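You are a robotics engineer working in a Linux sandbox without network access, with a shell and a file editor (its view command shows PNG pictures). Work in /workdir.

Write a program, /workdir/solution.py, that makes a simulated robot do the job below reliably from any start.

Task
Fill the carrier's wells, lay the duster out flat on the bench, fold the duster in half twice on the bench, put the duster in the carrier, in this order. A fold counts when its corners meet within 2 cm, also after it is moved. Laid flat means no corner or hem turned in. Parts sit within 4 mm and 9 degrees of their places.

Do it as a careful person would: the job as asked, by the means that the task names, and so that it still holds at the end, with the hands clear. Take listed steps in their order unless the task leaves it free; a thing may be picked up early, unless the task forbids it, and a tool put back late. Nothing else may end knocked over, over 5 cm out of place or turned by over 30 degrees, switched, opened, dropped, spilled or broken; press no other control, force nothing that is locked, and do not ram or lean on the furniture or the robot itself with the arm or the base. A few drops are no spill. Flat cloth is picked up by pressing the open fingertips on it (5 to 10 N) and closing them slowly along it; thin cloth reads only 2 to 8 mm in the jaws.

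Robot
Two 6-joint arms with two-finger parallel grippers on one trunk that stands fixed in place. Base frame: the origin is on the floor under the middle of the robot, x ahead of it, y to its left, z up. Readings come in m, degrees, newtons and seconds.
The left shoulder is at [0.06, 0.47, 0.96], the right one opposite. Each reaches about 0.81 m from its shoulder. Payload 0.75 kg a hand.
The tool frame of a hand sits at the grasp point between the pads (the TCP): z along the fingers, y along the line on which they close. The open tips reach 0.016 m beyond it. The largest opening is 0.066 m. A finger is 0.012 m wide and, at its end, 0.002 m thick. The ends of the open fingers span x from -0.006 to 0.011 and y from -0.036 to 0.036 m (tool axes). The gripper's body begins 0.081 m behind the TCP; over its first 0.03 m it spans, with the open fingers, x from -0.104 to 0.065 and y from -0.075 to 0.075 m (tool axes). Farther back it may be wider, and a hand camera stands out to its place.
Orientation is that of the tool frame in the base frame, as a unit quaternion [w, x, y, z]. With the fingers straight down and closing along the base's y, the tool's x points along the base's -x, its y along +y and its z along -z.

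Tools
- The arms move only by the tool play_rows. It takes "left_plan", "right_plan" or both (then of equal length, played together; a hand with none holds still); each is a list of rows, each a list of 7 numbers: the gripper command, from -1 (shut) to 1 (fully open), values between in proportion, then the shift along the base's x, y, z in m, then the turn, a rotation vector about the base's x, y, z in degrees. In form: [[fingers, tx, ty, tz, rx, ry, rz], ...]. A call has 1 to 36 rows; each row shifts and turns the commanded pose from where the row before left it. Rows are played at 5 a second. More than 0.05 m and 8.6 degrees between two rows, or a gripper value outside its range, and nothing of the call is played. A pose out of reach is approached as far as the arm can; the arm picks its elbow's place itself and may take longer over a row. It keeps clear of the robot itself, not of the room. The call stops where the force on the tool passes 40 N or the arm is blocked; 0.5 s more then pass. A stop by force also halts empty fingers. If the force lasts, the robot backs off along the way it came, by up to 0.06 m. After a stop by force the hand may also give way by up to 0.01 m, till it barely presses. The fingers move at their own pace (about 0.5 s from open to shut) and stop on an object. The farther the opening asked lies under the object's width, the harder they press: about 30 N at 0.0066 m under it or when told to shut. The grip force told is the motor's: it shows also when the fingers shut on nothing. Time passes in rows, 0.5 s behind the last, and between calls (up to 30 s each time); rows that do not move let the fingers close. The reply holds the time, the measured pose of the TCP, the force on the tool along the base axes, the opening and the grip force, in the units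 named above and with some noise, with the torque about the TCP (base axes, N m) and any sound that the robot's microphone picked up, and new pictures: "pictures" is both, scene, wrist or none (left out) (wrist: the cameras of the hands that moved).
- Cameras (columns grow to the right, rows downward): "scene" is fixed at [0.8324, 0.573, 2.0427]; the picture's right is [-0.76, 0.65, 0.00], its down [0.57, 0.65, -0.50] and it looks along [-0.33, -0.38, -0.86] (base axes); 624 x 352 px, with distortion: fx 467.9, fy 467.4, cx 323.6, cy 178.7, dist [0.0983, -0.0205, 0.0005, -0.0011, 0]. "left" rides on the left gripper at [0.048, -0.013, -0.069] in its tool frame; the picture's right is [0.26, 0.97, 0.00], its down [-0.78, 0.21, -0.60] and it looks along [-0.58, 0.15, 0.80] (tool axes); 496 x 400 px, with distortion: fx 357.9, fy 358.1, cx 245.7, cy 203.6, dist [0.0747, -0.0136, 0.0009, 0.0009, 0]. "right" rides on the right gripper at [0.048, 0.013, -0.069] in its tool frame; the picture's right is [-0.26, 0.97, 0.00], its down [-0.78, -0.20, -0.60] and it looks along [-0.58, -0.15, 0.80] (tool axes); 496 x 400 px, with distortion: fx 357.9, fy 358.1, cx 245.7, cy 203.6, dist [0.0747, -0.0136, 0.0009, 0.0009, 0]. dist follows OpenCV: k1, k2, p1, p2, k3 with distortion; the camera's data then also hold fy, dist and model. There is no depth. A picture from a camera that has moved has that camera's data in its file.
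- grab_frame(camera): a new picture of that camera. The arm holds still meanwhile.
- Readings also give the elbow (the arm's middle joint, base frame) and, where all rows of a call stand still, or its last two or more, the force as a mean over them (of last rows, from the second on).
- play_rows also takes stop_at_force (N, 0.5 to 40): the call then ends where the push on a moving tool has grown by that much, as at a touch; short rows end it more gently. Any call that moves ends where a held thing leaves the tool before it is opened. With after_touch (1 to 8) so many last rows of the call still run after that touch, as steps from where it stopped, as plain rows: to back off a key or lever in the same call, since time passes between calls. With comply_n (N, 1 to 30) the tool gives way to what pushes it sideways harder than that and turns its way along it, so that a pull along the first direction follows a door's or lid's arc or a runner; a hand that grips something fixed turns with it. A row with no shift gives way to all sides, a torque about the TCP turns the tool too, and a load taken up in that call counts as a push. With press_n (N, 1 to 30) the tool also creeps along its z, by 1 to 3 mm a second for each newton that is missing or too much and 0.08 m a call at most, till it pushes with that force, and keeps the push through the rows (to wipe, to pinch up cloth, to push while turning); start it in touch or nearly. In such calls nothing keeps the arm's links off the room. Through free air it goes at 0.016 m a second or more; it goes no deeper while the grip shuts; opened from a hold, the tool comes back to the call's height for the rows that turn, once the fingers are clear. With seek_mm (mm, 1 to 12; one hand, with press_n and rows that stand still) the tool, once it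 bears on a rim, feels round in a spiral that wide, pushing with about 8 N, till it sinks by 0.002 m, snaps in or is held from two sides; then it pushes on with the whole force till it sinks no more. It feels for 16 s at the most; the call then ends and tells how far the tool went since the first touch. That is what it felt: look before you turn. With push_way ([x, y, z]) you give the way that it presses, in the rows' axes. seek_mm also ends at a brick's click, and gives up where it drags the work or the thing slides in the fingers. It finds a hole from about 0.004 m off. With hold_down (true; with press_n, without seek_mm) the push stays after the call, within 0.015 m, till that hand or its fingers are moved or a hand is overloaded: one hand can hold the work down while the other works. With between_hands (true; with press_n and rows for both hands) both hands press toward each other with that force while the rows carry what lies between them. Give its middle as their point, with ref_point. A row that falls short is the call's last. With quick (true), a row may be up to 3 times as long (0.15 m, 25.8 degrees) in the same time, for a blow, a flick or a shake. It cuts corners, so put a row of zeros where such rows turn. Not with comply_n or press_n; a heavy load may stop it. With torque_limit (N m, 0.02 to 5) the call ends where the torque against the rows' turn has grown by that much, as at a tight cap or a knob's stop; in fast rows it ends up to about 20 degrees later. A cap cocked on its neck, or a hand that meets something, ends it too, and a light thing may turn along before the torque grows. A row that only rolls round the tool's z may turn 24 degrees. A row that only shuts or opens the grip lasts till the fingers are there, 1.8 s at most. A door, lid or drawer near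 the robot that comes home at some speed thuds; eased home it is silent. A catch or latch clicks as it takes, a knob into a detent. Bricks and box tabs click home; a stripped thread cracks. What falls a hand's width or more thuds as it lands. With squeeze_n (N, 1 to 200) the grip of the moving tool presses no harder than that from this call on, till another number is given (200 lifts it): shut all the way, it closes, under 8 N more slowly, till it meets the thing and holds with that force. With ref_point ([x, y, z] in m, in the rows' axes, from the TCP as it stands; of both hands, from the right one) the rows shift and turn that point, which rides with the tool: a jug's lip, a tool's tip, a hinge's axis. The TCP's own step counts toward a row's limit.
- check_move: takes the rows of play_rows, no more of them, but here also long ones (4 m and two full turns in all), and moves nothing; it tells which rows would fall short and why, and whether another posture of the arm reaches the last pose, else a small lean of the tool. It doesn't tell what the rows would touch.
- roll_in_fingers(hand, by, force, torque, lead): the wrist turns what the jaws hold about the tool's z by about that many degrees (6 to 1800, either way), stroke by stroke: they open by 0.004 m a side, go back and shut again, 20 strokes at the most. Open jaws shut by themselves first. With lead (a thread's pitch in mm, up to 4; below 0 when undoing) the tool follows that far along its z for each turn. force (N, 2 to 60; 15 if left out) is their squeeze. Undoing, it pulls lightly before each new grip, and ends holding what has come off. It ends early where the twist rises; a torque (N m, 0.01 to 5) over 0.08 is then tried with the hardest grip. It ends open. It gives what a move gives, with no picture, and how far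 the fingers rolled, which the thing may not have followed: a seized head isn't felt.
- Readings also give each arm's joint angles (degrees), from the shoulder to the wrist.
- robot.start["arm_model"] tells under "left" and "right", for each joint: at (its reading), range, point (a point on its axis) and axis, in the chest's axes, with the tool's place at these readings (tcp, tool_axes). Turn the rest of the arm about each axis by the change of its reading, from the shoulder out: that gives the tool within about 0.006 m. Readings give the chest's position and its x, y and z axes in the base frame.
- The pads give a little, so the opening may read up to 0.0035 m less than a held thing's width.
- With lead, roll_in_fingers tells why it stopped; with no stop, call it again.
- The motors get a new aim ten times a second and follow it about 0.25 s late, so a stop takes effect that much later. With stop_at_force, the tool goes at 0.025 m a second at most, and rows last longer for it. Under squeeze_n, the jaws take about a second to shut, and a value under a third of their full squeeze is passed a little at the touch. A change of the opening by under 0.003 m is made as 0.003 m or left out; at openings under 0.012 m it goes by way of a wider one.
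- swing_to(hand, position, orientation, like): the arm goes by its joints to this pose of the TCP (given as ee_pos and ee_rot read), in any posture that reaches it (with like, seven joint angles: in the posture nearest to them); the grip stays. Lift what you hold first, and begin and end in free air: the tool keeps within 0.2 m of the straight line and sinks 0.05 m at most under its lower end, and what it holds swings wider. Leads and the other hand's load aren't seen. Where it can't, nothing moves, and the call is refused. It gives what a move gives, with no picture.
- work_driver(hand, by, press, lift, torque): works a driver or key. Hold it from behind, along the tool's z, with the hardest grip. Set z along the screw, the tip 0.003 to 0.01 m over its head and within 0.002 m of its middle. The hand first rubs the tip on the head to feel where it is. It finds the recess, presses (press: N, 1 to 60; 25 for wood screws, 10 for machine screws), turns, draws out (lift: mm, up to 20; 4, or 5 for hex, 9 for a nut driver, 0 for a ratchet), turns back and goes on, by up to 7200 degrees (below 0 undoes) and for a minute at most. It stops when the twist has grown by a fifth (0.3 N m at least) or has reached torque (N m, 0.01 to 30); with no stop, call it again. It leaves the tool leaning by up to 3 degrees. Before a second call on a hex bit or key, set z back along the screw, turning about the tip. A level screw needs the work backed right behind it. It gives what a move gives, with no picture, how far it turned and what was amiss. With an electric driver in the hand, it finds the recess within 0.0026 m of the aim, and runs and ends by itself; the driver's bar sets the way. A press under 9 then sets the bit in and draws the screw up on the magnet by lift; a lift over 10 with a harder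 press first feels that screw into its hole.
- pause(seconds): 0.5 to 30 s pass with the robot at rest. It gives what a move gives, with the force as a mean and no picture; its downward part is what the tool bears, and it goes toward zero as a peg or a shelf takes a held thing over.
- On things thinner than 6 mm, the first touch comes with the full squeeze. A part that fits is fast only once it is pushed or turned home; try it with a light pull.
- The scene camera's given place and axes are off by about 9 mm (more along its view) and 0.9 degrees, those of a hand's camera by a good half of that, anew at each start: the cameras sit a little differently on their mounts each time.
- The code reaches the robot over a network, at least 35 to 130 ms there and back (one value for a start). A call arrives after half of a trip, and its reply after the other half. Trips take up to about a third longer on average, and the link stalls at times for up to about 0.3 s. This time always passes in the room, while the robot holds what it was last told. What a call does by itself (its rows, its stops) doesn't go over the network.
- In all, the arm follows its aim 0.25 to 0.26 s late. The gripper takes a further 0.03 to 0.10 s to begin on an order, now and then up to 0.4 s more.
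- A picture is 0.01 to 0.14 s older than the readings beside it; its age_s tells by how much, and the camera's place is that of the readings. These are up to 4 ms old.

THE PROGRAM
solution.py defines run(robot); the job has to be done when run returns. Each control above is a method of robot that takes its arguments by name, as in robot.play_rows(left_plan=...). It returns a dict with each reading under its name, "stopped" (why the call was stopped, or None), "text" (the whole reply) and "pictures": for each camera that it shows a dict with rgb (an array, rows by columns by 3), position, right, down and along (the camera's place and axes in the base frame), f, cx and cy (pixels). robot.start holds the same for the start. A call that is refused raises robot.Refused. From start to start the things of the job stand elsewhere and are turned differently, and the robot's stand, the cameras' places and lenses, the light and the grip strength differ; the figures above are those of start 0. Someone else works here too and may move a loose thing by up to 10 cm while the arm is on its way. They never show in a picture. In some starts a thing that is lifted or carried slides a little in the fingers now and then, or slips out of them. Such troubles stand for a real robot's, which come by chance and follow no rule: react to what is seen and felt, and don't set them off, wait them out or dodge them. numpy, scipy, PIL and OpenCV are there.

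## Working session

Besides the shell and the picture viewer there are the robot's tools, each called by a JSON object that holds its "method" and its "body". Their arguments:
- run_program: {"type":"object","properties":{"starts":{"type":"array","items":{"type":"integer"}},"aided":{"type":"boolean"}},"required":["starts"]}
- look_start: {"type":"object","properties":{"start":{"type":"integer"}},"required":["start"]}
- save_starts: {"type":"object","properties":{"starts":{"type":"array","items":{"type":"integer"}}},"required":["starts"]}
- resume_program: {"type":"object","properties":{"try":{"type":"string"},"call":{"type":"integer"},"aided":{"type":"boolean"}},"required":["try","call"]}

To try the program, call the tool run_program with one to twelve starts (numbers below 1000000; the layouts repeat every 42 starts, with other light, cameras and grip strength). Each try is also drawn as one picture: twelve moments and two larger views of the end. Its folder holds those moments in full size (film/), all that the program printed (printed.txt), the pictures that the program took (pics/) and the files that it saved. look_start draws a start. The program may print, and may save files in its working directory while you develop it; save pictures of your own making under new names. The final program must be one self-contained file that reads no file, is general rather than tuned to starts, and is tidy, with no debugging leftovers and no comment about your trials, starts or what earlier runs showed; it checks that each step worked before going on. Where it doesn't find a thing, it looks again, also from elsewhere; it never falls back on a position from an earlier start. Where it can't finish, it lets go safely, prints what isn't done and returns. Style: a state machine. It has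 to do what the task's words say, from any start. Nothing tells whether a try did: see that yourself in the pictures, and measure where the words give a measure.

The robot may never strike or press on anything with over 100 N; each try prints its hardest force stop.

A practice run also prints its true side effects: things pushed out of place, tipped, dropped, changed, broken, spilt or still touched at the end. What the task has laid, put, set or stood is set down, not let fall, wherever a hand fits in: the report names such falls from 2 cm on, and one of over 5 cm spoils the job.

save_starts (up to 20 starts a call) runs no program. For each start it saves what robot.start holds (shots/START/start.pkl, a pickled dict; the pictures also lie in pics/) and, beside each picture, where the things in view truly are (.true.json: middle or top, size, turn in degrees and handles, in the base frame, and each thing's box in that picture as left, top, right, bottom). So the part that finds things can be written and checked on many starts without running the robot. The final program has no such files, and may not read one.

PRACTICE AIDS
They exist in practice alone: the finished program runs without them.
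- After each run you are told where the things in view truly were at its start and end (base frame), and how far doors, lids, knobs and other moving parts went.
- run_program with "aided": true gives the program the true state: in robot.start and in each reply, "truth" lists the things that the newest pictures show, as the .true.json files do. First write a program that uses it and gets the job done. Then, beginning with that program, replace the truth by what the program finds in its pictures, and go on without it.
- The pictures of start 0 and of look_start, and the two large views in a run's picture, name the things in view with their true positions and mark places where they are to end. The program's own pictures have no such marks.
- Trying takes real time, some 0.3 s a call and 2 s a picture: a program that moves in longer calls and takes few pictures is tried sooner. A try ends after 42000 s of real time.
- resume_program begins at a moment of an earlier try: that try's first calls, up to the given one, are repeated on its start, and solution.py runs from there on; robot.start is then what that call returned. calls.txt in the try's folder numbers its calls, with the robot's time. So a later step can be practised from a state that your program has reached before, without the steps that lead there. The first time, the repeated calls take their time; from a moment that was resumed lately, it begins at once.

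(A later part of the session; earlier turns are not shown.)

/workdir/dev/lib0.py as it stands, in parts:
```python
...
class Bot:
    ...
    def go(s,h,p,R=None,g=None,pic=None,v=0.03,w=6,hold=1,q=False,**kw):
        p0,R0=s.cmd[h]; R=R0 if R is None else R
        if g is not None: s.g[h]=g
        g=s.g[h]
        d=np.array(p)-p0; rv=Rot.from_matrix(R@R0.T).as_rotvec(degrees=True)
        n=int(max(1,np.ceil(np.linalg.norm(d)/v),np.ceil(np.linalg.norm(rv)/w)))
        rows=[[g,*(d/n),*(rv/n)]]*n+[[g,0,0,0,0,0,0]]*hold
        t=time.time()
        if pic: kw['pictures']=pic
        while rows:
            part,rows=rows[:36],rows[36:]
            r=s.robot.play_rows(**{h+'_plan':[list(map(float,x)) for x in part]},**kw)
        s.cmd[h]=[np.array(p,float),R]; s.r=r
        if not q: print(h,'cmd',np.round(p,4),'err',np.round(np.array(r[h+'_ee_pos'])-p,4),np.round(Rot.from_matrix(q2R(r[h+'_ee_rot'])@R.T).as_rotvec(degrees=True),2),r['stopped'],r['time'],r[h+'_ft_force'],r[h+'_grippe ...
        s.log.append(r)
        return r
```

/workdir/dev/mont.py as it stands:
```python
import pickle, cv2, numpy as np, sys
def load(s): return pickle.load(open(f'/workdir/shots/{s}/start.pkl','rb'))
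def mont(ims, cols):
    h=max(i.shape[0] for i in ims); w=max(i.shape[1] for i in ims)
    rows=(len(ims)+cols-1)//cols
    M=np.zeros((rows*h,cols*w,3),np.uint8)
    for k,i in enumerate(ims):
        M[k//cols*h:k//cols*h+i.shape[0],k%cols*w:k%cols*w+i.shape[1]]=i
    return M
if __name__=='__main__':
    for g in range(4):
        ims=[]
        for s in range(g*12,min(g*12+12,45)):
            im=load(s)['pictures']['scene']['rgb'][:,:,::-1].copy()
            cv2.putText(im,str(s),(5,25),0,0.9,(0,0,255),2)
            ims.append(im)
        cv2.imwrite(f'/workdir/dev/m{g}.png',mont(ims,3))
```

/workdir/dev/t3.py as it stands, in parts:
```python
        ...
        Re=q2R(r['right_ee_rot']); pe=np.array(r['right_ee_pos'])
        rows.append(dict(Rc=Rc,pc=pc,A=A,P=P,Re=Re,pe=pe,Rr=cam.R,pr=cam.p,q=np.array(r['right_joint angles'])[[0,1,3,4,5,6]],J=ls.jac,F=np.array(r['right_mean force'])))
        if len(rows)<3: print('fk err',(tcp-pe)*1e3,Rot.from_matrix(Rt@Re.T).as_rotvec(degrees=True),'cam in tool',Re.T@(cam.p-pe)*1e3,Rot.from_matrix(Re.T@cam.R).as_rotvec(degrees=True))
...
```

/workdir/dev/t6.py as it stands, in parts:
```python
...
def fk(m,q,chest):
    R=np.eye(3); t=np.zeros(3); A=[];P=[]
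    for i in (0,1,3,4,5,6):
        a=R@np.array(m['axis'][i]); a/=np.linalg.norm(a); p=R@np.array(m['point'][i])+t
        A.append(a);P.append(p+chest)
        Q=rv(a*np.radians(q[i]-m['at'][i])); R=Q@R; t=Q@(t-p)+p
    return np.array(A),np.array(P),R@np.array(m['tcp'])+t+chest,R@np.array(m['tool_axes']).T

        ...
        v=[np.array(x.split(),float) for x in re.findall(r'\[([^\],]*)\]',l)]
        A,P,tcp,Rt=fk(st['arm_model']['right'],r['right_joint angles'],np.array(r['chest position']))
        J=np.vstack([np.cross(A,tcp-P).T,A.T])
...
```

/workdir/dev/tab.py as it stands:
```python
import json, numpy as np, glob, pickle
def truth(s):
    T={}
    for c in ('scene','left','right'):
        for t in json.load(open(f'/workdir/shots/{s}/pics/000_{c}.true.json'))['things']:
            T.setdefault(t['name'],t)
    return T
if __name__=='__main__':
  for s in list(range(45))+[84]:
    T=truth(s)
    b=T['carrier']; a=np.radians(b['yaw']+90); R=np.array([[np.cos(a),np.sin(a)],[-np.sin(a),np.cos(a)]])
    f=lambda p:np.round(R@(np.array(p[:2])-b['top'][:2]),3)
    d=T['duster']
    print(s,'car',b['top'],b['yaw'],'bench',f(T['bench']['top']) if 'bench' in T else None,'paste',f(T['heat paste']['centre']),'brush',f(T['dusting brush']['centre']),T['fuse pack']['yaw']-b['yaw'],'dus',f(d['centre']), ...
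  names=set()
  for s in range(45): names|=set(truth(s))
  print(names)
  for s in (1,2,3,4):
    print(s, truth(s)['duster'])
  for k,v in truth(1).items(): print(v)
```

```bash
cd /workdir/dev; cat > a_core.py <<'E'
import cv2
import numpy as np
from scipy import ndimage
from scipy.optimize import least_squares
from scipy.spatial.transform import Rotation

BENCH = 0.740       # height of the bench's top
UP = np.array([0.0, 0.0, 1.0])
OPENING = 0.066     # of the fully open fingers
TIP = np.array([0.003, 0.0, 0.016])     # middle of the fingertips, in the tool frame


class Setback(Exception):
    """A step did not work out."""


# ---------------------------------------------------------------- geometry

def turn(vector):
    """Rotation matrix of a rotation vector (radians)."""
    return cv2.Rodrigues(np.asarray(vector, float))[0]


def turn_of(matrix):
    """Rotation vector (radians) of a rotation matrix."""
    return Rotation.from_matrix(matrix).as_rotvec()


def spin(degrees):
    return turn(UP * np.radians(degrees))


def pose(rotation=None, position=(0, 0, 0)):
    frame = np.eye(4)
    if rotation is not None:
        frame[:3, :3] = rotation
    frame[:3, 3] = position
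    return frame


def shifted(frame, shift):
    return pose(frame[:3, :3], frame[:3, 3] + shift)


def nudged(frame, step):
    """The frame turned about its own origin by step[:3] and shifted by step[3:]."""
    return pose(turn(step[:3]) @ frame[:3, :3], frame[:3, 3] + step[3:])


def gap(frame, goal):
    """The step with which nudged() takes frame to goal."""
    return np.r_[turn_of(goal[:3, :3] @ frame[:3, :3].T), goal[:3, 3] - frame[:3, 3]]


def apply(frame, points):
    return np.asarray(points, float) @ frame[:3, :3].T + frame[:3, 3]


def inverse(frame):
    return pose(frame[:3, :3].T, -frame[:3, :3].T @ frame[:3, 3])


def length(vector):
    return np.linalg.norm(vector, axis=-1)


def unit(vector):
    return vector / np.maximum(length(vector), 1e-12)[..., None]


def bearing(vector):
    return np.degrees(np.arctan2(vector[1], vector[0]))


def way(degrees):
    return spin(degrees)[:, 0]


def wrap(degrees, period=360):
    return (degrees + period / 2) % period - period / 2


def at_height(point, height):
    return np.array([point[0], point[1], height])


def hand(yaw, lean=0.0, toward=None):
    """Fingers down with the camera looking along yaw; then the tips lean toward a bearing."""
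    axis = np.cross(way(yaw if toward is None else toward), UP)
    return turn(axis * np.radians(lean)) @ spin(yaw) @ np.diag([-1.0, 1.0, -1.0])


def holding(rotation, point, local=TIP):
    """The tool pose that brings a point of the tool to a point in the room."""
    return pose(rotation, np.asarray(point, float) - rotation @ local)


def between(first, last, count):
    step = gap(first, last)
    return [nudged(first, step * (i + 1) / count) for i in range(count)]


def soften(errors, scale):
    """Errors whose squares make a robust cost."""
    return np.sign(errors) * np.sqrt(np.log1p((errors / scale) ** 2)) * scale


# ---------------------------------------------------------------- pictures

class View:
    """A picture with its lens and the place it was taken from."""

    def __init__(self, picture):
        self.rgb = np.asarray(picture["rgb"], np.float32)
        u, _, vt = np.linalg.svd(np.array([picture[k] for k in ("right", "down", "along")], float).T)
        self.told = self.pose = pose(u @ vt, picture["position"])
        self.focal = np.array([picture["f"], picture.get("fy", picture["f"])], float)
        self.centre = np.array([picture["cx"], picture["cy"]], float)
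        self.dist = np.array(picture.get("dist", np.zeros(5)), float)
        self.size = np.array(self.rgb.shape[1::-1])
        self.clear = np.ones(self.rgb.shape[:2], bool)      # not hidden by the fingers
        self.joints = self.tool = None

    @property
    def eye(self):
        return self.pose[:3, 3]

    def pixels(self, points, camera=None):
        local = apply(inverse(self.pose if camera is None else camera), points)
        x, y = np.moveaxis(local[..., :2] / np.maximum(local[..., 2:], 1e-3), -1, 0)
        k1, k2, p1, p2, k3 = self.dist
        r2 = np.minimum(x * x + y * y, 2.0)
        k = 1 + r2 * (k1 + r2 * (k2 + r2 * k3))
        bent = [x * k + 2 * p1 * x * y + p2 * (r2 + 2 * x * x), y * k + p1 * (r2 + 2 * y * y) + 2 * p2 * x * y]
        return np.clip(np.stack(bent, -1) * self.focal + self.centre, -1e4, 1e4)

    def rays(self, pixels):
        """Directions of pixels in the camera's frame."""
        lens = np.array([[self.focal[0], 0, self.centre[0]], [0, self.focal[1], self.centre[1]], [0, 0, 1]])
        flat = cv2.undistortPoints(np.asarray(pixels, float).reshape(-1, 1, 2), lens, self.dist).reshape(-1, 2)
        return np.c_[flat, np.ones(len(flat))]

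    def on_level(self, pixels, height):
        rays = self.rays(pixels) @ self.pose[:3, :3].T
        return self.eye + rays * ((height - self.eye[2]) / np.minimum(rays[:, 2], -1e-3))[:, None]

    def sees(self, pixels):
        inside = ((pixels >= 2) & (pixels <= self.size - 3)).all(-1)
        index = np.clip(np.rint(pixels), 0, self.size - 1).astype(int)
        return inside & self.clear[index[..., 1], index[..., 0]]


def sample(image, pixels):
    return ndimage.map_coordinates(image, [pixels[..., 1], pixels[..., 0]], order=1, mode="nearest")


def blur(image, sigma):
    return cv2.GaussianBlur(image, (0, 0), sigma)


def peaks(scores):
    """Place (fractional index) and height of each row's highest score."""
    rows, best = np.arange(len(scores)), scores[:, 1:-1].argmax(1) + 1
    a, b, c = scores[rows, best - 1], scores[rows, best], scores[rows, best + 1]
    return best + np.clip(0.5 * (a - c) / np.minimum(a - 2 * b + c, -1e-6), -1, 1), b


class Grid:
    """A level raster over the bench; rows run along x, columns along y."""

    def __init__(self, low, high, step):
        self.low, self.step = np.array(low[:2], float), step
        self.shape = tuple(np.ceil((np.array(high[:2]) - self.low) / step).astype(int))

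    def points(self, height):
        cells = np.moveaxis(np.indices(self.shape), 0, -1)
        return np.concatenate([self.place(cells), np.full(self.shape + (1,), height)], -1)

    def place(self, cells):
        return self.low + np.asarray(cells) * self.step

    def cells(self, points):
        return (np.asarray(points)[..., :2] - self.low) / self.step

    def unwarp(self, view, image, height):
        """The image as seen from straight above, and where the view covers it."""
        pixels = view.pixels(self.points(height)).astype(np.float32)
        flat = cv2.remap(image, pixels[..., 0], pixels[..., 1], cv2.INTER_LINEAR, borderMode=cv2.BORDER_REPLICATE)
        return flat, view.sees(pixels)


# ---------------------------------------------------------------- the fingers in a hand's picture

def finger_corners(width):
    """Near and far corner of each fingertip, in the tool frame."""
    return np.array([[x, side * width / 2, 0.016] for side in (1, -1) for x in (0.0089, -0.0016)])


def finger_edges(width):
    """For each finger its near side, its end and its far side, as (from, to) in the tool frame."""
    corners, edges = finger_corners(width).reshape(2, 2, 3), []
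    for side, (near, far) in zip((1, -1), corners):
        edges += [(near, near + 0.024 * np.array([0.222, 0.37 * side, -1])), (near, far),
                  (far, far + 0.03 * np.array([-0.313, 0.075 * side, -1]))]
    return np.array(edges)


def hide_fingers(view, width):
    hidden = np.zeros(view.clear.shape, np.uint8)
    camera = inverse(view.tool) @ view.pose
    for near, _, far in finger_edges(width).reshape(2, 3, 2, 3):
        tips, sides = view.pixels(np.array([near, far]), camera).transpose(1, 0, 2)
        ends = tips + 900 * unit(sides - tips)
        outline = np.array([ends[0], tips[0], tips[1], ends[1]]).astype(np.int32)
        cv2.fillPoly(hidden, [outline], 1)
    view.clear = cv2.dilate(hidden, np.ones((7, 7), np.uint8)) == 0


def find_fingertips(view, mount, width):
    """Rays to the four corners of the fingertips, or None where the background hides them."""
    light = blur(view.rgb.mean(2), 0.8)
    edges = finger_edges(width)
    points = edges[:, :1] + np.linspace(0.12, 0.88, 12)[None, :, None] * (edges[:, 1:] - edges[:, :1])

    def outline(step):
        pixels = view.pixels(points, nudged(mount, step))
        normals = unit(pixels[:, -1] - pixels[:, 0])[:, ::-1] * [1, -1]
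        inside = pixels.reshape(2, -1, 2).mean(1).repeat(3, 0)
        normals *= np.sign(((pixels.mean(1) - inside) * normals).sum(1))[:, None]
        return pixels.reshape(-1, 2), normals.repeat(12, 0)

    step = np.zeros(6)
    for span in (45, 25, 12, 6, 4):
        pixels, normals = outline(step)
        offsets = np.arange(-span - 1, span + 1.01, 0.5)
        values = sample(light, pixels[:, None] + offsets[None, :, None] * normals[:, None])
        index, rise = peaks(values[:, 4:] - values[:, :-4])
        found, good = pixels + (index * 0.5 - span)[:, None] * normals, rise > 12

        def misfit(trial):
            guess, across = outline(trial)
            errors = ((guess - found) * across).sum(1) * good
            return np.r_[soften(errors, span / 5) / 0.5, trial[:3] / 0.015, trial[3:] / 0.006]
        step = least_squares(misfit, step, method="lm").x
    lines = []
    for edge, usable in zip(found.reshape(6, 12, 2), good.reshape(6, 12)):
        if usable.sum() < 8:
            return None
        rays = view.rays(edge[usable])
        dx, dy, x, y = cv2.fitLine(np.float32(rays[:, :2] * 400), cv2.DIST_HUBER, 0.3, 1e-3, 1e-3).ravel()
        lines.append(np.array([-dy, dx, (dy * x - dx * y) / 400]))
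        if np.median(abs(rays @ lines[-1])) > 0.001:
            return None
    rays = np.array([np.cross(lines[i], lines[i + 1]) for i in (0, 1, 3, 4)])
    rays /= rays[:, 2:]
    fitted = apply(inverse(nudged(mount, step)), finger_corners(width))
    return rays if abs(fitted / fitted[:, 2:] - rays).max() < 0.007 else None


# ---------------------------------------------------------------- the carrier

DECK = 0.030        # height of the wells' deck over the bench
FLOOR = 0.004       # of the wells' and the compartment's floor
WELLS = {           # in the carrier's frame: middle, half sizes of the painted ring, weights of its colour
    "screen spray": ((0.073, -0.079), (0.0211, 0), (0.2, 0.2, 0.2)),
    "contact cleaner": ((0.073, -0.1414), (0.0238, 0), (1, -0.5, -0.5)),
    "dusting brush": ((0.004, -0.079), (0.0172, 0), (1, 0, -1)),
    "heat paste": ((0.004, -0.1414), (0.0273, 0), (-1, 0, 1)),
    "solder dispenser": ((-0.065, -0.079), (0.0148, 0), (-0.6, 1, -0.4)),
    "fuse pack": ((-0.065, -0.1414), (0.0136, 0.0234), (0.5, 0, -0.5)),
}
WELLS_MIDDLE = np.array([0.004, -0.110, DECK])
COMPARTMENT = np.array([0.0, 0.065, FLOOR])


def carrier_at(x, y, yaw):
    return pose(turn(UP * yaw), (x, y, BENCH))


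def well_ring(name):
    """Points along a well's ring and their outward normals, in the carrier's frame."""
    middle, (a, b), _ = WELLS[name]
    if b:
        long, short = np.linspace(-0.8, 0.8, 12), np.linspace(-0.7, 0.7, 8)
        points = np.r_[np.c_[np.full(12, a), long * b], np.c_[short * a, np.full(8, b)]]
        normals = np.r_[np.tile([1.0, 0], (12, 1)), np.tile([0, 1.0], (8, 1))]
        points, normals = np.r_[points, -points], np.r_[normals, -normals]
    else:
        angles = np.arange(40) * np.pi / 20
        normals = np.c_[np.cos(angles), np.sin(angles)]
        points = a * normals
    return np.c_[points + middle, np.full(40, DECK)], np.c_[normals, np.zeros(40)]


def ring_colour(view, name):
    return view.rgb @ np.float32(WELLS[name][2])


def search_carrier(view, low, high, yaws):
    """The carrier's frame, as it seems in this view, where the pattern of the rings fits best."""
    grid = Grid(low, high, 0.002)
    ridges = {}
    for name in WELLS:
        flat, seen = grid.unwarp(view, ring_colour(view, name), BENCH + DECK)
        ridge = blur(flat, 0.8) - blur(flat, 2.0)
        ridges[name] = np.clip(ridge, -2.5, 2.5) * seen
    best, found = -np.inf, None
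    for scale in (0.9, 0.95, 1.0, 1.05, 1.1):
        def response(name, yaw):
            kernel = np.zeros((37, 37), np.float32)
            ring = (well_ring(name)[0] - [*WELLS[name][0], DECK]) @ spin(yaw).T * scale / grid.step
            np.add.at(kernel, tuple(np.rint(ring[:, :2] + 18).astype(int).T), 1 / len(ring))
            return cv2.filter2D(ridges[name], -1, kernel, borderType=cv2.BORDER_CONSTANT)
        discs = {name: cv2.dilate(response(name, 0), np.ones((3, 3))) for name in WELLS if not WELLS[name][1][1]}
        for yaw in yaws:
            total = 0
            for name, (middle, _, _) in WELLS.items():
                scores = discs[name] if name in discs else cv2.dilate(response(name, yaw), np.ones((3, 3)))
                offset = spin(yaw)[:2, :2] @ (middle - WELLS_MIDDLE[:2]) * scale / grid.step
                total = total + cv2.warpAffine(scores, np.float32([[1, 0, -offset[1]], [0, 1, -offset[0]]]),
                                               scores.shape[::-1])
            total = blur(total, 1.0)
            if total.max() > best:
                best, found = total.max(), (scale, yaw, np.unravel_index(total.argmax(), total.shape))
    scale, yaw, cell = found
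    middle = view.eye + (at_height(grid.place(cell), BENCH + DECK) - view.eye) / scale
    return holding(spin(yaw), middle, WELLS_MIDDLE), best


def fit_rings(view, carrier, spans=(0.008, 0.004, 0.002, 0.0015), trust=(0.1, 0.05)):
    """The camera's pose in the carrier's frame, its weight matrix and how many ring points agree."""
    prior = camera = inverse(carrier) @ view.pose
    colours = {name: blur(ring_colour(view, name), 0.8) for name in WELLS}
    fine, side = 0.00025, 12
    for span in spans:
        marks, normals, rays = [], [], []
        offsets = np.arange(-span - side * fine, span + (side + 0.5) * fine, fine)
        for name in WELLS:
            points, outward = well_ring(name)
            pixels = view.pixels(points[:, None] + offsets[None, :, None] * outward[:, None], camera)
            values = ndimage.uniform_filter1d(sample(colours[name], pixels), 5, axis=1)
            middle, inner, outer = values[:, side:-side], values[:, :-2 * side], values[:, 2 * side:]
            index, _ = peaks(ndimage.gaussian_filter1d(middle - (inner + outer) / 2, 2, axis=1))
            height = (middle - np.maximum(inner, outer))[np.arange(40), np.rint(index).astype(int)]
            good = view.sees(pixels).all(1) & (height > max(4, 0.35 * np.percentile(height, 80)))
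            if good.any():
                marks.append(points[good])
                normals.append(outward[good])
                rays.append(view.rays(view.pixels(points + (index * fine - span)[:, None] * outward, camera)[good]))
        if sum(map(len, marks)) < 30:
            return None, None, 0
        marks, normals, rays = np.vstack(marks), np.vstack(normals), np.vstack(rays)

        def errors(step):
            trial = nudged(camera, step)
            sight = rays @ trial[:3, :3].T
            run = (DECK - trial[2, 3]) / sight[:, 2]
            return ((trial[:3, 3] + sight * run[:, None] - marks) * normals).sum(1) / run * view.focal[0]

        def misfit(step):
            return np.r_[soften(errors(step), span * 300) / 0.25, gap(prior, nudged(camera, step)) / np.repeat(trust, 3)]
        fit = least_squares(misfit, np.zeros(6), method="lm")
        agreeing = int((abs(errors(fit.x)) < 0.7).sum())
        camera = nudged(camera, fit.x)
    spread = np.linalg.inv(fit.jac.T @ fit.jac) + np.diag(np.repeat([0.002, 0.0005], 3) ** 2)
    return camera, np.linalg.cholesky(np.linalg.inv(spread)).T, agreeing


# ---------------------------------------------------------------- the arms

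class Arm:
    """One arm: its kinematics, the errors of its readings and the slack in its joints."""

    JOINTS = [0, 1, 3, 4, 5, 6]
    FRICTION = np.radians([0.18, 0.42, 0.42, 0.2, 0.2, 0.2])    # by how much a joint trails its command
    # Unknowns: joint offsets, base shift, camera mount (turn, shift), joint gains.
    SPREAD = np.r_[np.radians([1, 1, 1, 3, 3, 3]), 0.008, 0.008, 0.004, [0.008] * 3, [0.005] * 3, [0.01] * 6]
    TYPICAL = np.radians([0, 10, 95, 0, 70, 0])

    def __init__(self, side, start):
        self.side = side
        model = start["arm_model"][side]
        chest = pose(np.array(start["chest axes"], float).T, start["chest position"])
        self.zero = np.radians(model["at"])[self.JOINTS]
        self.limits = np.radians(model["range"])[self.JOINTS]
        self.axes = unit(np.array(model["axis"])[self.JOINTS] @ chest[:3, :3].T)
        self.pivots = apply(chest, np.array(model["point"])[self.JOINTS])
        u, _, vt = np.linalg.svd(np.array(model["tool_axes"]).T)
        self.rest = chest @ pose(u @ vt, model["tcp"])
        self.shoulder = self.pivots[1]
        self.span = length(self.pivots[2] - self.pivots[1]) + length(self.pivots[4] - self.pivots[2])
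        self.wrist = apply(inverse(self.rest), self.pivots[4])
        self.errors = np.zeros(len(self.SPREAD))
        self.slack = np.zeros(6)
        self.grip = 1.0
        self.read(start)
        self.mount = inverse(self.chain(self.joints)[0]) @ View(start["pictures"][side]).told

    def read(self, reply):
        w, x, y, z = reply[self.side + "_ee_rot"]
        told = pose(Rotation.from_quat([x, y, z, w]).as_matrix(), reply[self.side + "_ee_pos"])
        self.joints = self.solve(told, np.radians(reply[self.side + "_joint angles"])[self.JOINTS])
        self.width = reply[self.side + "_gripper_width"]
        self.force = np.array(reply.get(self.side + "_mean force", reply[self.side + "_ft_force"]))

    def chain(self, joints):
        """The tool's pose at these joint angles, and its Jacobian."""
        frame, axes, pivots = np.eye(4), np.empty((6, 3)), np.empty((6, 3))
        for i in range(6):
            axes[i], pivots[i] = frame[:3, :3] @ self.axes[i], apply(frame, self.pivots[i])
            rotation = turn(self.axes[i] * (joints[i] - self.zero[i]))
            frame = frame @ pose(rotation, self.pivots[i] - rotation @ self.pivots[i])
        tool = frame @ self.rest
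        return tool, np.c_[axes, np.cross(axes, tool[:3, 3] - pivots)].T

    def solve(self, tool, joints):
        for _ in range(25):
            frame, jacobian = self.chain(joints)
            miss = gap(frame, tool)
            if abs(miss).max() < 1e-5:
                break
            step = np.linalg.solve(jacobian.T @ jacobian + 1e-5 * np.eye(6), jacobian.T @ miss)
            joints = joints + step * min(1.0, 0.4 / abs(step).max())
        return joints

    def true_joints(self, joints, errors):
        return joints + errors[:6] + errors[15:] * (joints - self.TYPICAL)

    def tool_at(self, joints, errors=None):
        """Where the tool truly is when the joints read so."""
        errors = self.errors if errors is None else errors
        return shifted(self.chain(self.true_joints(joints, errors))[0], errors[6:9])

    def joints_for(self, tool, near):
        offsets, gains = self.errors[:6], self.errors[15:]
        joints = self.solve(shifted(tool, -self.errors[6:9]), self.true_joints(near, self.errors))
        return (joints - offsets + gains * self.TYPICAL) / (1 + gains)

    @property
    def tool(self):
        return self.tool_at(self.joints)

    @property
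    def tip(self):
        return apply(self.tool, TIP)

    def camera_at(self, view, errors=None):
        errors = self.errors if errors is None else errors
        mount = inverse(self.chain(view.joints)[0]) @ view.told
        return self.tool_at(view.joints, errors) @ nudged(mount, errors[9:15])

    def toward(self, point):
        return bearing(np.asarray(point)[:2] - self.shoulder[:2])

    def stretch(self, tool):
        """How much of its length the arm needs for this pose."""
        return length(apply(tool, self.wrist) - self.errors[6:9] - self.shoulder) / self.span

    def reaches(self, tool):
        if not 0.33 < self.stretch(tool) < 0.975:
            return False
        heading = self.toward(apply(tool, self.wrist)) * self.axes[0][2]
        roll = wrap(self.toward(tool[:3, 3]) - bearing(tool[:3, 1]) + 90) * self.axes[0][2]
        joints = self.joints_for(tool, self.TYPICAL + np.radians([heading, 0, 0, 0, 0, roll]))
        margin = np.radians(3)
        return bool(abs(gap(self.tool_at(joints), tool)).max() < 1e-3 and abs(joints[3]) < np.radians(100)
                    and (joints > self.limits[:, 0] + margin).all() and (joints < self.limits[:, 1] - margin).all())

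    def aiming(self, rotation, point, distance, spot=(0.0, -0.1)):
        """The tool pose that shows a point, at this distance, between the fingers."""
        mount = nudged(self.mount, self.errors[9:15])
        return holding(rotation, point, apply(mount, distance * unit(np.array([*spot, 1.0]))))

    def rows(self, tools, grips):
        """Rows that take the tool through these true poses, allowing for the joints' friction."""
        joints, slack = self.joints, self.slack
        command, rows = self.chain(joints + slack)[0], []
        for tool, grip in zip(tools, grips):
            if tool is not None:
                goal = self.joints_for(tool, joints)
                urge = np.clip((goal - joints) / np.radians(0.08), -1, 1)
                slack = slack + abs(urge) ** 2 * (np.sign(urge) * self.FRICTION - slack)
                joints = goal
            step = gap(command, self.chain(joints + slack)[0])
            step /= max(1.0, length(step[:3]) / np.radians(8.5), length(step[3:]) / 0.049)
            command = nudged(command, step)
            rows.append([float(v) for v in (grip, *step[3:], *np.degrees(step[:3]))])
        return rows, joints + slack


class Rig:
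    """Both arms and the cameras, in true coordinates."""

    def __init__(self, robot):
        self.robot = robot
        self.left, self.right = Arm("left", robot.start), Arm("right", robot.start)
        self.arms = [self.left, self.right]
        self.reply = robot.start

    def other(self, arm):
        return self.left if arm is self.right else self.right

    def take(self, reply):
        self.reply = reply
        for arm in self.arms:
            arm.read(reply)

    def play(self, paths, grips=None, **options):
        """Play poses (None: stand still) row by row. Returns why it was stopped, or None."""
        count = max(map(len, paths.values()))
        for first in range(0, count, 36):
            plans, aims = {}, {}
            for arm, path in paths.items():
                tools = (list(path) + [None] * count)[:count][first:first + 36]
                orders = np.broadcast_to((grips or {}).get(arm, arm.grip), count)[first:first + 36]
                plans[arm.side + "_plan"], aims[arm] = arm.rows(tools, orders)
                arm.grip = float(orders[-1])
            self.take(self.robot.play_rows(**plans, **options))
            for arm, aim in aims.items():
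                lost = self.reply["stopped"] or "press_n" in options
                arm.slack = np.zeros(6) if lost else np.clip(aim - arm.joints, -arm.FRICTION, arm.FRICTION)
            if self.reply["stopped"]:
                return self.reply["stopped"]
        return None

    def move(self, goals, speed=0.15, **options):
        """Take each arm along straight lines through its poses, all in step."""
        goals = {arm: way_ if isinstance(way_, list) else [way_] for arm, way_ in goals.items()}
        paths = {arm: [arm.tool] for arm in goals}
        for leg in zip(*goals.values()):
            steps = [gap(paths[arm][-1], goal) for arm, goal in zip(goals, leg)]
            count = max(max(length(s[3:]) / (speed / 5), length(s[:3]) / np.radians(6)) for s in steps)
            for arm, goal in zip(goals, leg):
                paths[arm] += between(paths[arm][-1], goal, max(1, int(np.ceil(count))))
        return self.play({arm: path[1:] for arm, path in paths.items()}, **options)

    def settle(self, goals, within=0.001, tries=5):
        """Correct what friction and sag have left."""
        for _ in range(tries):
            misses = [gap(arm.tool, goal) for arm, goal in goals.items()]
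            if all(length(m[3:]) < within and length(m[:3]) < within * 8 for m in misses):
                return
            if self.play({arm: [goal, None] for arm, goal in goals.items()}):
                return

    def set_grip(self, arm, width, **options):
        self.play({arm: [None] * 3}, {arm: np.clip(2 * width / OPENING - 1, -1, 1)}, **options)

    def look(self, arm):
        reply = self.robot.play_rows(**{arm.side + "_plan": [[arm.grip, 0, 0, 0, 0, 0, 0]]}, pictures="wrist")
        self.take(reply)
        view = View(reply["pictures"][arm.side])
        view.joints, view.tool = arm.joints, arm.tool
        view.pose = arm.camera_at(view)
        hide_fingers(view, arm.width)
        return view

    def look_scene(self):
        return View(self.robot.grab_frame(camera="scene")["pictures"]["scene"])


class Calibration:
    """Finds the errors of the arms' readings, and the carrier, from views of its rings."""

    def __init__(self, rig):
        self.rig = rig
        self.sightings, self.fingertips = [], {}
        self.place = None       # x, y and yaw of the carrier

    @property
    def carrier(self):
        return carrier_at(*self.place)

    def add_fingertips(self, arm, view):
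        rays = find_fingertips(view, arm.mount, arm.width)
        if rays is not None:
            self.fingertips[arm] = (rays, arm.width)
            self.solve()
        return rays is not None

    def add_rings(self, arm, view, low, high, yaws):
        seeming, _ = search_carrier(view, low, high, yaws)
        camera, weight, agreeing = fit_rings(view, seeming)
        if agreeing < 100 or length(turn_of((view.pose @ inverse(camera))[:3, :3])[:2]) > np.radians(12):
            return False
        if self.place is None:
            seeming = view.pose @ inverse(camera)
            self.place = np.array([*seeming[:2, 3], np.radians(bearing(seeming[:3, 0]))])
        self.sightings.append((arm, view, camera, weight))
        self.solve()
        return True

    def solve(self):
        arms, count = self.rig.arms, len(Arm.SPREAD)
        before = np.zeros(3) if self.place is None else self.place

        def misfit(unknowns):
            errors = dict(zip(arms, unknowns[3:].reshape(2, count)))
            into = inverse(carrier_at(*unknowns[:3]))
            terms = [unknowns[:3] - before] + [errors[arm] / Arm.SPREAD for arm in arms]
            for arm, view, camera, weight in self.sightings:
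                terms.append(soften(weight @ gap(camera, into @ arm.camera_at(view, errors[arm])), 4))
            for arm, (rays, width) in self.fingertips.items():
                corners = apply(inverse(nudged(arm.mount, errors[arm][9:15])), finger_corners(width))
                terms.append(((corners / corners[:, 2:] - rays)[:, :2] / 0.002).ravel())
            return np.concatenate(terms)
        fit = least_squares(misfit, np.r_[before, arms[0].errors, arms[1].errors], method="lm", xtol=1e-4, ftol=1e-4)
        for arm, errors in zip(arms, fit.x[3:].reshape(2, count)):
            arm.errors = errors
        if self.place is not None:
            self.place = fit.x[:3]
        self.misfit = fit.fun
E
cat > t10.py <<'E'
from a_core import *
from mont import load
from tab import truth
import time
np.set_printoptions(precision=1,suppress=True,linewidth=200)
t0=time.time()
for s in range(45):
    d=load(s); T=truth(s); ya=T['carrier']['yaw']+90
    C=pose(spin(ya),at_height(np.array(T['carrier']['top'])-spin(ya)@COMPARTMENT,BENCH))
    v=View(d['pictures']['scene'])
    F,sc=search_carrier(v,(0.15,-0.75),(0.8,0.4),range(-30,31,4))
    cam,w,n=fit_rings(v,F,trust=(0.02,0.02))
    print(s,round(sc,1),(apply(F,WELLS_MIDDLE)-apply(C,WELLS_MIDDLE))*1e3,round(bearing(F[:3,0])-ya),n,end=' | ')
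print(time.time()-t0)
E
python3 t10.py
```

```text
0 12.3 [-12.2  -5.    0. ] 1 0 | 1 13.9 [ 16.2 -11.    0. ] 1 125 | 2 13.4 [ -6.5 -17.4 -49.4] -1 0 | 3 13.8 [-1.7  2.7  0. ] -1 67 | 4 5.6 [-22.8  -4.    0. ] 1 0 | 5 13.2 [-8.6 -0.8  0. ] 1 109 | 6 11.2 [ 0.2 19.9  0. ] -2 0 | 7 13.4 [ -5.8 -12.    0. ] 1 71 | 8 11.1 [6.2 2.  0. ] 1 0 | 9 13.0 [  1.2 -18.1   0. ] -2 42 | 10 11.5 [22.3 11.5  0. ] 0 0 | 11 13.9 [ 7.2 -7.1  0. ] 2 101 | 12 9.1 [  2.2 -19.1   0. ] 2 105 | 13 14.0 [-1.1 -9.2  0. ] 0 47 | 14 11.2 [16.7 21.6  0. ] 0 0 | 15 14.1 [14.3 -6.3  0. ] -1 68 | 16 5.6 [  6.2 -19.1   0. ] 2 0 | 17 13.9 [ -4.2 -16.    0. ] 1 89 | 18 8.1 [-39.1 -10.1   0. ] 1 0 | 19 13.3 [ 0.3 -5.5  0. ] 0 0 | 20 12.4 [11.7 19.6  0. ] 0 0 | 21 13.6 [ 1.2 -6.   0. ] 1 45 | 22 8.6 [ 0.9 12.9  0. ] 1 0 | 23 12.2 [-24.3 -21.1 -42.3] 1 0 | 24 5.9 [ 8.2  4.3 31.3] 0 0 | 25 13.4 [-0.2 -5.4  0. ] -1 114 | 26 14.3 [-0.1 -9.2  0. ] 0 132 | 27 13.6 [16.1  2.   0. ] -1 0 | 28 9.8 [3. 7. 0.] 2 0 | 29 11.5 [-17.1  23.5  42.8] 0 0 | 30 5.0 [109.7 564.9 -59.2] -21 0 | 31 14.2 [-5.9  6.   0. ] -1 138 | 32 13.8 [13.2 -0.1  0. ] 2 90 | 33 10.8 [  3.8 -18.4   0. ] -1 0 | 34 13.8 [10.9 -3.2  0. ] 0 62 | 35 9.5 [ -2.3 -14.4 -47.1] 0 0 | 36 5.3 [-12.2   1.6   0. ] -1 71 | 37 14.5 [  5.8 -12.4   0. ] -1 77 | 38 12.6 [12.3 12.5  0. ] 0 36 | 39 13.4 [20.2 12.   0. ] 1 0 | 40 13.7 [9.8 9.3 0. ] -2 56 | 41 14.0 [  7.8 -10.4   0. ] -1 96 | 42 11.0 [-2.2 13.   0. ] 1 0 | 43 14.1 [-15.8   9.    0. ] 1 112 | 44 11.8 [21.3 27.7  0. ] -1 0 | 64.13438320159912
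```

```bash
cd /workdir/dev; cat > d_setup.py <<'E'
from a_core import *


# ---------------------------------------------------------------- getting ready

def park(rig, *arms):
    """Take the hands up, then back beside the shoulders."""
    goals = {}
    for arm in arms:
        side = np.sign(arm.shoulder[1])
        rest = pose(hand(10 * side), (arm.shoulder[0] + 0.27, arm.shoulder[1] + 0.06 * side, BENCH + 0.27))
        lifted = shifted(arm.tool, UP * max(0.0, BENCH + 0.2 - arm.tool[2, 3]))
        while arm.stretch(lifted) > 0.97:
            lifted = shifted(lifted, -0.01 * way(arm.toward(lifted[:3, 3])))
        goals[arm] = [lifted, rest]
    rig.move(goals, speed=0.2)


def viewpoint(arm, point, distance, yaw=0.0, lean=0.0, sway=0.0, floor=BENCH + 0.15, spot=(0.0, -0.1)):
    """A pose within reach that shows the point, as near as may be to the one asked for."""
    toward = arm.toward(point)
    for more in range(0, 70, 4):
        for sign in (1, -1):
            for farther in (0.0, 0.04, 0.08, 0.12, 0.18):
                rotation = turn(way(toward) * np.radians(sway)) @ hand(toward + yaw, lean + sign * more, toward)
                tool = arm.aiming(rotation, point, distance + farther, spot)
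                if tool[2, 3] > floor and rotation[2, 2] < -0.6 and arm.reaches(tool):
                    return tool
    raise Setback("no pose shows that place")


def calibrate_fingers(rig, calibration, arm):
    """Find the camera's place on the hand, from the fingertips against the bare bench."""
    side = np.sign(arm.shoulder[1])
    for x, y, yaw in ((0.55, 0.1, 0), (0.56, 0.25, -20), (0.5, 0.0, -40), (0.5, 0.4, 0), (0.55, 0.0, 20)):
        place = (x, y * side + (0.0 if side > 0 else -0.2), BENCH + 0.19)
        tool = pose(hand(arm.toward(place) + yaw * side, 12), place)
        if arm.reaches(tool):
            rig.move({arm: tool}, speed=0.2)
            if calibration.add_fingertips(arm, rig.look(arm)):
                return
    raise Setback("the fingertips are not seen")


def guess_carrier(rig):
    """Roughly where the carrier stands: from the scene camera, else from the right hand's."""
    low, high = (0.15, -0.8), (0.85, 0.5)
    carrier, score = search_carrier(rig.look_scene(), low, high, range(-180, 180, 4))
    if score > 8:
        return carrier
    for x, y in ((0.4, -0.35), (0.4, -0.15), (0.4, -0.55), (0.6, -0.35), (0.6, -0.1), (0.4, 0.05)):
        rig.move({rig.right: viewpoint(rig.right, (x, y, BENCH), 0.42, lean=-15)}, speed=0.2)
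        carrier, score = search_carrier(rig.look(rig.right), low, high, range(-180, 180, 4))
        if score > 9.5:
            return carrier
    raise Setback("the carrier is not found")


def calibrate_arm(rig, calibration, arm, carrier, angles):
    """Look at the wells' rings from several sides."""
    seen = 0
    for distance, yaw, lean, sway in angles:
        if calibration.place is not None:
            carrier = calibration.carrier
        middle, heading = apply(carrier, WELLS_MIDDLE), bearing(carrier[:3, 0])
        rig.move({arm: viewpoint(arm, middle, distance, yaw, lean, sway, spot=(0.0, -0.15))}, speed=0.2)
        seen += calibration.add_rings(arm, rig.look(arm), middle - 0.22, middle + 0.22, heading + np.arange(-12, 13, 4))
    if seen < 3:
        raise Setback("the wells' rings are not seen")


RIGHT_ANGLES = ((0.32, -10, -15, 0), (0.26, -70, -10, 15), (0.26, -20, 20, -15), (0.26, 40, -5, -12),
                (0.24, 0, -30, 10), (0.25, -35, 5, 25), (0.24, -10, 0, 0))
LEFT_ANGLES = ((0.32, 0, 0, 0), (0.32, -35, 0, 0), (0.32, 30, 0, 0), (0.36, 0, 15, 20), (0.3, -10, 10, -20))
E
cat > devutil.py <<'E'
import sys, pickle, time
from a_core import *
np.set_printoptions(precision=4,suppress=True,linewidth=200)
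def quiet():
    sys.stdout=open('log.txt','w',buffering=1)
def truth_of(reply):
    return {t['name']:t for t in reply.get('truth',[])}
def pack(view):
    import copy
    v=copy.copy(view); v.rgb=view.rgb.astype(np.uint8); return v
def unpack(v):
    v.rgb=v.rgb.astype(np.float32); return v
E
cat > ../solution.py <<'E'
import sys; sys.path.insert(0,'/workdir/dev')
from devutil import *
from d_setup import *
def run(robot):
    quiet()
    rig=Rig(robot); cal=Calibration(rig); T=truth_of(robot.start); R,L=rig.right,rig.left
    park(rig,R,L)
    C=guess_carrier(rig)
    calibrate_fingers(rig,cal,R)
    calibrate_arm(rig,cal,R,C,RIGHT_ANGLES)
    ya=T['carrier']['yaw']+90; CT=pose(spin(ya),at_height(np.array(T['carrier']['top'])-spin(ya)@COMPARTMENT,BENCH))
    print('carrier err',gap(CT,cal.carrier),[ (a.side,len(cal.sightings)) for a in (R,)],rig.reply['time'])
    V=[]
    for dy in (-0.15,0.0,0.15):
        rig.move({R:viewpoint(R,apply(cal.carrier,(0.2,dy,0.03)),0.36,yaw=-R.toward(apply(cal.carrier,(0.2,dy,0.03)))*0.7,lean=-5)}); V.append(('survey',pack(rig.look(R))))
    for n in WELLS:
        p=np.array(T[n]['centre'])
        g=viewpoint(R,p,0.2,yaw=-R.toward(p)*0.7,lean=0,floor=BENCH+0.135); rig.move({R:g}); e0=gap(R.tool,g); rig.settle({R:g},0.0007); print(n,e0,gap(R.tool,g),rig.reply['time']); V.append((n,pack(rig.look(R))))
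    park(rig,R)
    calibrate_fingers(rig,cal,L)
    calibrate_arm(rig,cal,L,C,LEFT_ANGLES)
    print(len(cal.sightings),np.abs(cal.misfit).max(),rig.reply['time'])
    for a in (R,L): print(np.degrees(a.errors[:6]).round(2),a.errors[6:9]*1e3,np.degrees(a.errors[9:12]).round(2),a.errors[12:15]*1e3,a.errors[15:])
    oc=np.array(T['duster']['own_corners'])
    for i,yaw,d in((2,0,0.2),(3,40,0.2),(3,-40,0.25),(1,0,0.25)):
        rig.move({L:viewpoint(L,oc[i],d,yaw=yaw,floor=BENCH+0.11)},speed=0.2); V.append(('c%d'%i,pack(rig.look(L))))
    S=[(a.side,pack(v),c,w) for a,v,c,w in cal.sightings]
    pickle.dump((T,V,cal.carrier,S,{a.side:v for a,v in cal.fingertips.items()},robot.start),open('log.pkl','wb'))
E
```

```text
(no output)
```

{"method": "run_program", "body": {"starts": [1,34,8], "aided": true}}

```text
start 1: the program ran to its end; ended at 139 s after 82 calls; force stops 0; side effects: none; picture: runs/008_start1/film.png
truly, at the start (base frame, m): screen spray middle [0.57, -0.365, 0.796], turned -93.0 degrees; contact cleaner middle [0.578, -0.236, 0.791], turned -93.0 degrees; dusting brush middle [0.585, -0.111, 0.784], turned -93.0 degrees; heat paste middle [0.566, -0.43, 0.767], turned -93.0 degrees; solder dispenser middle [0.574, -0.3, 0.775], turned -93.0 degrees; fuse pack middle [0.581, -0.171, 0.77], turned -93.0 degrees; duster middle [0.51, 0.17, 0.761], its own corners [[0.484, 0.178, 0.741], [0.426, 0.112, 0.761], [0.634, 0.136, 0.741], [0.552, 0.273, 0.742]], 24% lying open; bench top [0.577, -0.206, 0.74], turned -93.0 degrees; carrier top [0.389, -0.21, 0.744], turned -93.0 degrees; house-call carrier middle [0.385, -0.275, 0.757], turned -93.0 degrees; long steel tray middle [0.576, -0.27, 0.746], turned -93.0 degrees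; folded blue t-shirt middle [0.436, -0.683, 0.769], turned -92.0 degrees; folded blue t-shirt middle [0.442, -0.691, 0.749], turned -95.0 degrees
truly, at the end (base frame, m): screen spray middle [0.57, -0.365, 0.796], turned -93.0 degrees; contact cleaner middle [0.578, -0.236, 0.791], turned -93.0 degrees; dusting brush middle [0.585, -0.111, 0.784], turned -93.0 degrees; heat paste middle [0.566, -0.43, 0.767], turned -93.0 degrees; solder dispenser middle [0.574, -0.3, 0.775], turned -93.0 degrees; fuse pack middle [0.581, -0.171, 0.77], turned -93.0 degrees; duster middle [0.51, 0.17, 0.761], its own corners [[0.484, 0.178, 0.741], [0.426, 0.112, 0.761], [0.634, 0.136, 0.741], [0.552, 0.273, 0.742]], 24% lying open; bench top [0.577, -0.206, 0.74], turned -93.0 degrees; carrier top [0.389, -0.21, 0.744], turned -93.0 degrees; folded blue t-shirt middle [0.436, -0.683, 0.769], turned -92.0 degrees; house-call carrier middle [0.385, -0.275, 0.757], turned -93.0 degrees; long steel tray middle [0.576, -0.27, 0.746], turned -93.0 degrees

start 34: the program ran to its end; ended at 144 s after 88 calls; force stops 0; side effects: none; picture: runs/008_start34/film.png
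truly, at the start (base frame, m): screen spray middle [0.625, -0.432, 0.796], turned -89.0 degrees; contact cleaner middle [0.622, -0.302, 0.791], turned -89.0 degrees; dusting brush middle [0.619, -0.177, 0.784], turned -89.0 degrees; heat paste middle [0.627, -0.497, 0.767], turned -89.0 degrees; solder dispenser middle [0.623, -0.367, 0.775], turned -89.0 degrees; fuse pack middle [0.62, -0.237, 0.77], turned -89.0 degrees; duster middle [0.515, 0.101, 0.761], its own corners [[0.489, 0.107, 0.741], [0.437, 0.036, 0.761], [0.641, 0.078, 0.741], [0.549, 0.207, 0.742]], 24% lying open; carrier top [0.427, -0.288, 0.744], turned -88.0 degrees; house-call carrier middle [0.428, -0.353, 0.757], turned -88.0 degrees; long steel tray middle [0.623, -0.337, 0.746], turned -89.0 degrees
truly, at the end (base frame, m): screen spray middle [0.625, -0.432, 0.796], turned -89.0 degrees; contact cleaner middle [0.622, -0.302, 0.791], turned -89.0 degrees; dusting brush middle [0.619, -0.177, 0.784], turned -89.0 degrees; heat paste middle [0.627, -0.497, 0.767], turned -89.0 degrees; solder dispenser middle [0.623, -0.367, 0.775], turned -89.0 degrees; fuse pack middle [0.62, -0.237, 0.77], turned -89.0 degrees; duster middle [0.515, 0.101, 0.761], its own corners [[0.489, 0.107, 0.741], [0.437, 0.036, 0.761], [0.641, 0.078, 0.741], [0.549, 0.207, 0.742]], 24% lying open; bench top [0.614, -0.268, 0.74], turned -88.0 degrees; carrier top [0.427, -0.288, 0.744], turned -88.0 degrees; house-call carrier middle [0.428, -0.353, 0.757], turned -88.0 degrees; folded blue t-shirt middle [0.514, -0.755, 0.769], turned -87.0 degrees; folded blue t-shirt middle [0.52, -0.762, 0.749], turned -90.0 degrees; long steel tray middle [0.623, -0.337, 0.746], turned -89.0 degrees

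start 8: the program ran to its end; ended at 143 s after 87 calls; force stops 0; side effects: none; picture: runs/008_start8/film.png
truly, at the start (base frame, m): screen spray middle [0.598, -0.262, 0.796], turned -87.0 degrees; contact cleaner middle [0.59, -0.132, 0.791], turned -87.0 degrees; dusting brush middle [0.583, -0.008, 0.784], turned -87.0 degrees; heat paste middle [0.602, -0.327, 0.767], turned -87.0 degrees; solder dispenser middle [0.594, -0.197, 0.775], turned -87.0 degrees; fuse pack middle [0.586, -0.067, 0.77], turned -87.0 degrees; duster middle [0.507, 0.261, 0.761], its own corners [[0.482, 0.269, 0.741], [0.424, 0.203, 0.761], [0.631, 0.228, 0.741], [0.549, 0.365, 0.742]], 24% lying open; carrier top [0.387, -0.119, 0.744], turned -93.0 degrees; folded blue t-shirt middle [0.436, -0.592, 0.769], turned -92.0 degrees; folded blue t-shirt middle [0.442, -0.6, 0.749], turned -95.0 degrees
truly, at the end (base frame, m): screen spray middle [0.598, -0.262, 0.796], turned -87.0 degrees; contact cleaner middle [0.59, -0.132, 0.791], turned -87.0 degrees; dusting brush middle [0.583, -0.008, 0.784], turned -87.0 degrees; heat paste middle [0.602, -0.327, 0.767], turned -87.0 degrees; solder dispenser middle [0.594, -0.197, 0.775], turned -87.0 degrees; fuse pack middle [0.586, -0.067, 0.77], turned -87.0 degrees; duster middle [0.507, 0.261, 0.761], its own corners [[0.482, 0.269, 0.741], [0.424, 0.203, 0.761], [0.631, 0.228, 0.741], [0.549, 0.365, 0.742]], 24% lying open; carrier top [0.387, -0.119, 0.744], turned -93.0 degrees; folded blue t-shirt middle [0.436, -0.592, 0.769], turned -92.0 degrees; folded blue t-shirt middle [0.442, -0.6, 0.749], turned -95.0 degrees; house-call carrier middle [0.383, -0.184, 0.757], turned -93.0 degrees
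```

```bash
cd /workdir; for d in runs/008_*; do cat $d/log.txt; done
```

```text
carrier err [ 0.      0.     -0.0102 -0.0132 -0.0075  0.    ] [('right', 7)] 42.5
screen spray [-0.0046 -0.0016  0.0086 -0.0006  0.0018  0.0004] [-0.0005 -0.0014 -0.0032  0.0002  0.0004  0.0003] 56.7
contact cleaner [ 0.0067  0.0033 -0.0014  0.001  -0.0022  0.0003] [ 0.0028 -0.0014  0.0006 -0.0004 -0.0005  0.    ] 61.0
dusting brush [ 0.0073  0.0017 -0.0079  0.0022 -0.0012  0.0009] [ 0.0031 -0.0009  0.0036 -0.      0.0001  0.0031] 68.1
heat paste [-0.0103 -0.0007 -0.0026 -0.0004  0.0007 -0.0029] [-0.0019 -0.0001 -0.0027  0.0007 -0.0001 -0.0005] 76.9
solder dispenser [ 0.0021 -0.0073 -0.0027  0.0035 -0.0007  0.0031] [ 0.0042 -0.0072 -0.0004  0.0018  0.0005  0.0022] 84.2
fuse pack [ 0.0011 -0.0042  0.0019  0.0035 -0.002  -0.0002] [ 0.0049 -0.002   0.0062 -0.      0.0002  0.0008] 91.5
12 3.2053990554790057 123.4
[-0.41 -1.43  1.   -2.57  3.48  2.2 ] [ 3.064   4.0532 -1.2108] [0.56 0.31 0.44] [-1.54   -1.9115  1.4829] [-0.0041 -0.0063 -0.0058  0.0075 -0.0038 -0.0045]
[ 0.38 -0.66  0.26  0.69 -0.74  1.52] [-3.0615 -4.0533  4.0883] [ 0.08  0.35 -0.58] [-3.1794 -2.0206  2.7018] [-0.0013  0.0071 -0.0011 -0.0021  0.0024  0.0004]
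carrier err [ 0.      0.     -0.0193 -0.0048 -0.0076  0.    ] [('right', 7)] 48.2
screen spray [ 0.001  -0.0153  0.0027  0.0024  0.0031  0.0039] [-0.0028 -0.001   0.003  -0.0007 -0.0005 -0.0002] 64.6
contact cleaner [-0.0005  0.0179 -0.0069  0.0005 -0.0022 -0.0065] [ 0.0019 -0.0041  0.0015 -0.0004  0.0002 -0.0001] 68.9
dusting brush [ 0.0012  0.0041 -0.0066  0.0017 -0.0014  0.0019] [-0.0027 -0.0004 -0.0023 -0.0001  0.      0.0004] 76.0
heat paste [-0.0129  0.0001  0.0053  0.0002  0.0006 -0.0083] [-0.0011 -0.002   0.0001  0.0011 -0.0002  0.0018] 84.3
solder dispenser [ 0.0041  0.0003 -0.0049  0.0015 -0.0009  0.0015] [ 0.0002 -0.0059 -0.0025  0.0005  0.0002  0.0003] 91.4
fuse pack [ 0.0041  0.0085 -0.0001 -0.0009 -0.0012 -0.0042] [ 0.0062  0.0026 -0.0008  0.0003 -0.0008  0.0012] 98.6
11 3.0265137116713583 129.0
[ 0.09 -0.71 -0.   -2.93  1.95 -2.15] [ 0.2146  3.3583 -1.2741] [0.41 0.35 0.41] [6.4961 2.2124 1.7784] [-0.0019 -0.0048 -0.0032  0.0095 -0.0035 -0.0033]
[ 0.14 -0.35 -0.13 -0.11  0.36 -0.87] [-0.2128 -3.3584  2.5839] [-0.52  0.09 -0.23] [  6.2867  -1.2485 -10.7148] [-0.     -0.0025 -0.0037 -0.0012  0.0042  0.0011]
carrier err [ 0.      0.     -0.0078  0.0042 -0.0069  0.    ] [('right', 7)] 40.7
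screen spray [-0.0044  0.0005  0.0067  0.0005  0.0041  0.0019] [ 0.0034 -0.0011  0.0052 -0.0001  0.0004 -0.001 ] 56.5
contact cleaner [ 0.0051  0.0028 -0.004   0.0015 -0.0046  0.0032] [ 0.0037 -0.0033 -0.002   0.0009 -0.0001  0.0017] 63.9
dusting brush [-0.0082  0.0053 -0.0036  0.0011  0.0034 -0.0055] [ 0.0102 -0.0055  0.0016  0.0015  0.0009  0.0044] 71.0
heat paste [-0.0142  0.0016  0.0079  0.0014 -0.0018 -0.0084] [-0.0021 -0.0061  0.0014  0.0007 -0.0001  0.0005] 79.2
solder dispenser [ 0.0058  0.0001 -0.0012  0.0039 -0.0023  0.0011] [ 0.0046 -0.0061 -0.001   0.0007  0.0012  0.0029] 86.4
fuse pack [ 0.0024  0.0041  0.0024 -0.0013 -0.0033 -0.0014] [ 0.0003  0.0062  0.0013  0.0007  0.0009 -0.0015] 93.8
12 2.940466777680773 127.7
[ 0.43 -1.55  1.11 -1.78 -1.36 -2.03] [ 2.8346  4.2619 -1.4062] [0.14 0.22 0.35] [-5.5166  6.8597  5.1693] [-0.0031 -0.0067 -0.0112  0.0007 -0.0076 -0.0046]
[ 1.16 -0.26 -0.01 -3.67 -0.99 -2.89] [-2.8324 -4.2622  2.877 ] [ 0.18  0.2  -0.04] [-2.1122 -6.0146 -2.4671] [-0.0029  0.0132 -0.0004 -0.0033  0.      0.0006]
```

```bash
cd /workdir; cat > solution.py <<'E'
import sys; sys.path.insert(0,'/workdir/dev')
from devutil import *
from d_setup import *
def run(robot):
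    quiet()
    rig=Rig(robot); R=rig.right; out=[]
    for P in (pose(hand(0,10),(0.42,-0.33,0.87)),pose(hand(10,10),(0.6,-0.3,0.92))):
        rig.move({R:P})
        q0=R.joints.copy(); q=q0.copy(); cmd=R.chain(q)[0]; S=[]
        for a in [0.3]*6+[-0.3]*12+[0.3]*6+[2,-2,-2,2,0.1,0.1,0.1,-0.5,-0.1,-0.1,-0.1,-0.1,-0.1,-0.1,0,0]:
            q=q+np.radians(a)*np.array([1,1,-1,1,1,1]); n=R.chain(q)[0]; s=gap(cmd,n); cmd=n
            rig.take(robot.play_rows(right_plan=[[1.,*map(float,s[3:]),*map(float,np.degrees(s[:3]))],[1.,0,0,0,0,0,0]]))
            S.append(np.degrees(np.r_[q-q0,R.joints-q0]))
        out.append(S)
    pickle.dump(np.array(out),open('log.pkl','wb'))
E
```

```text
(no output)
```

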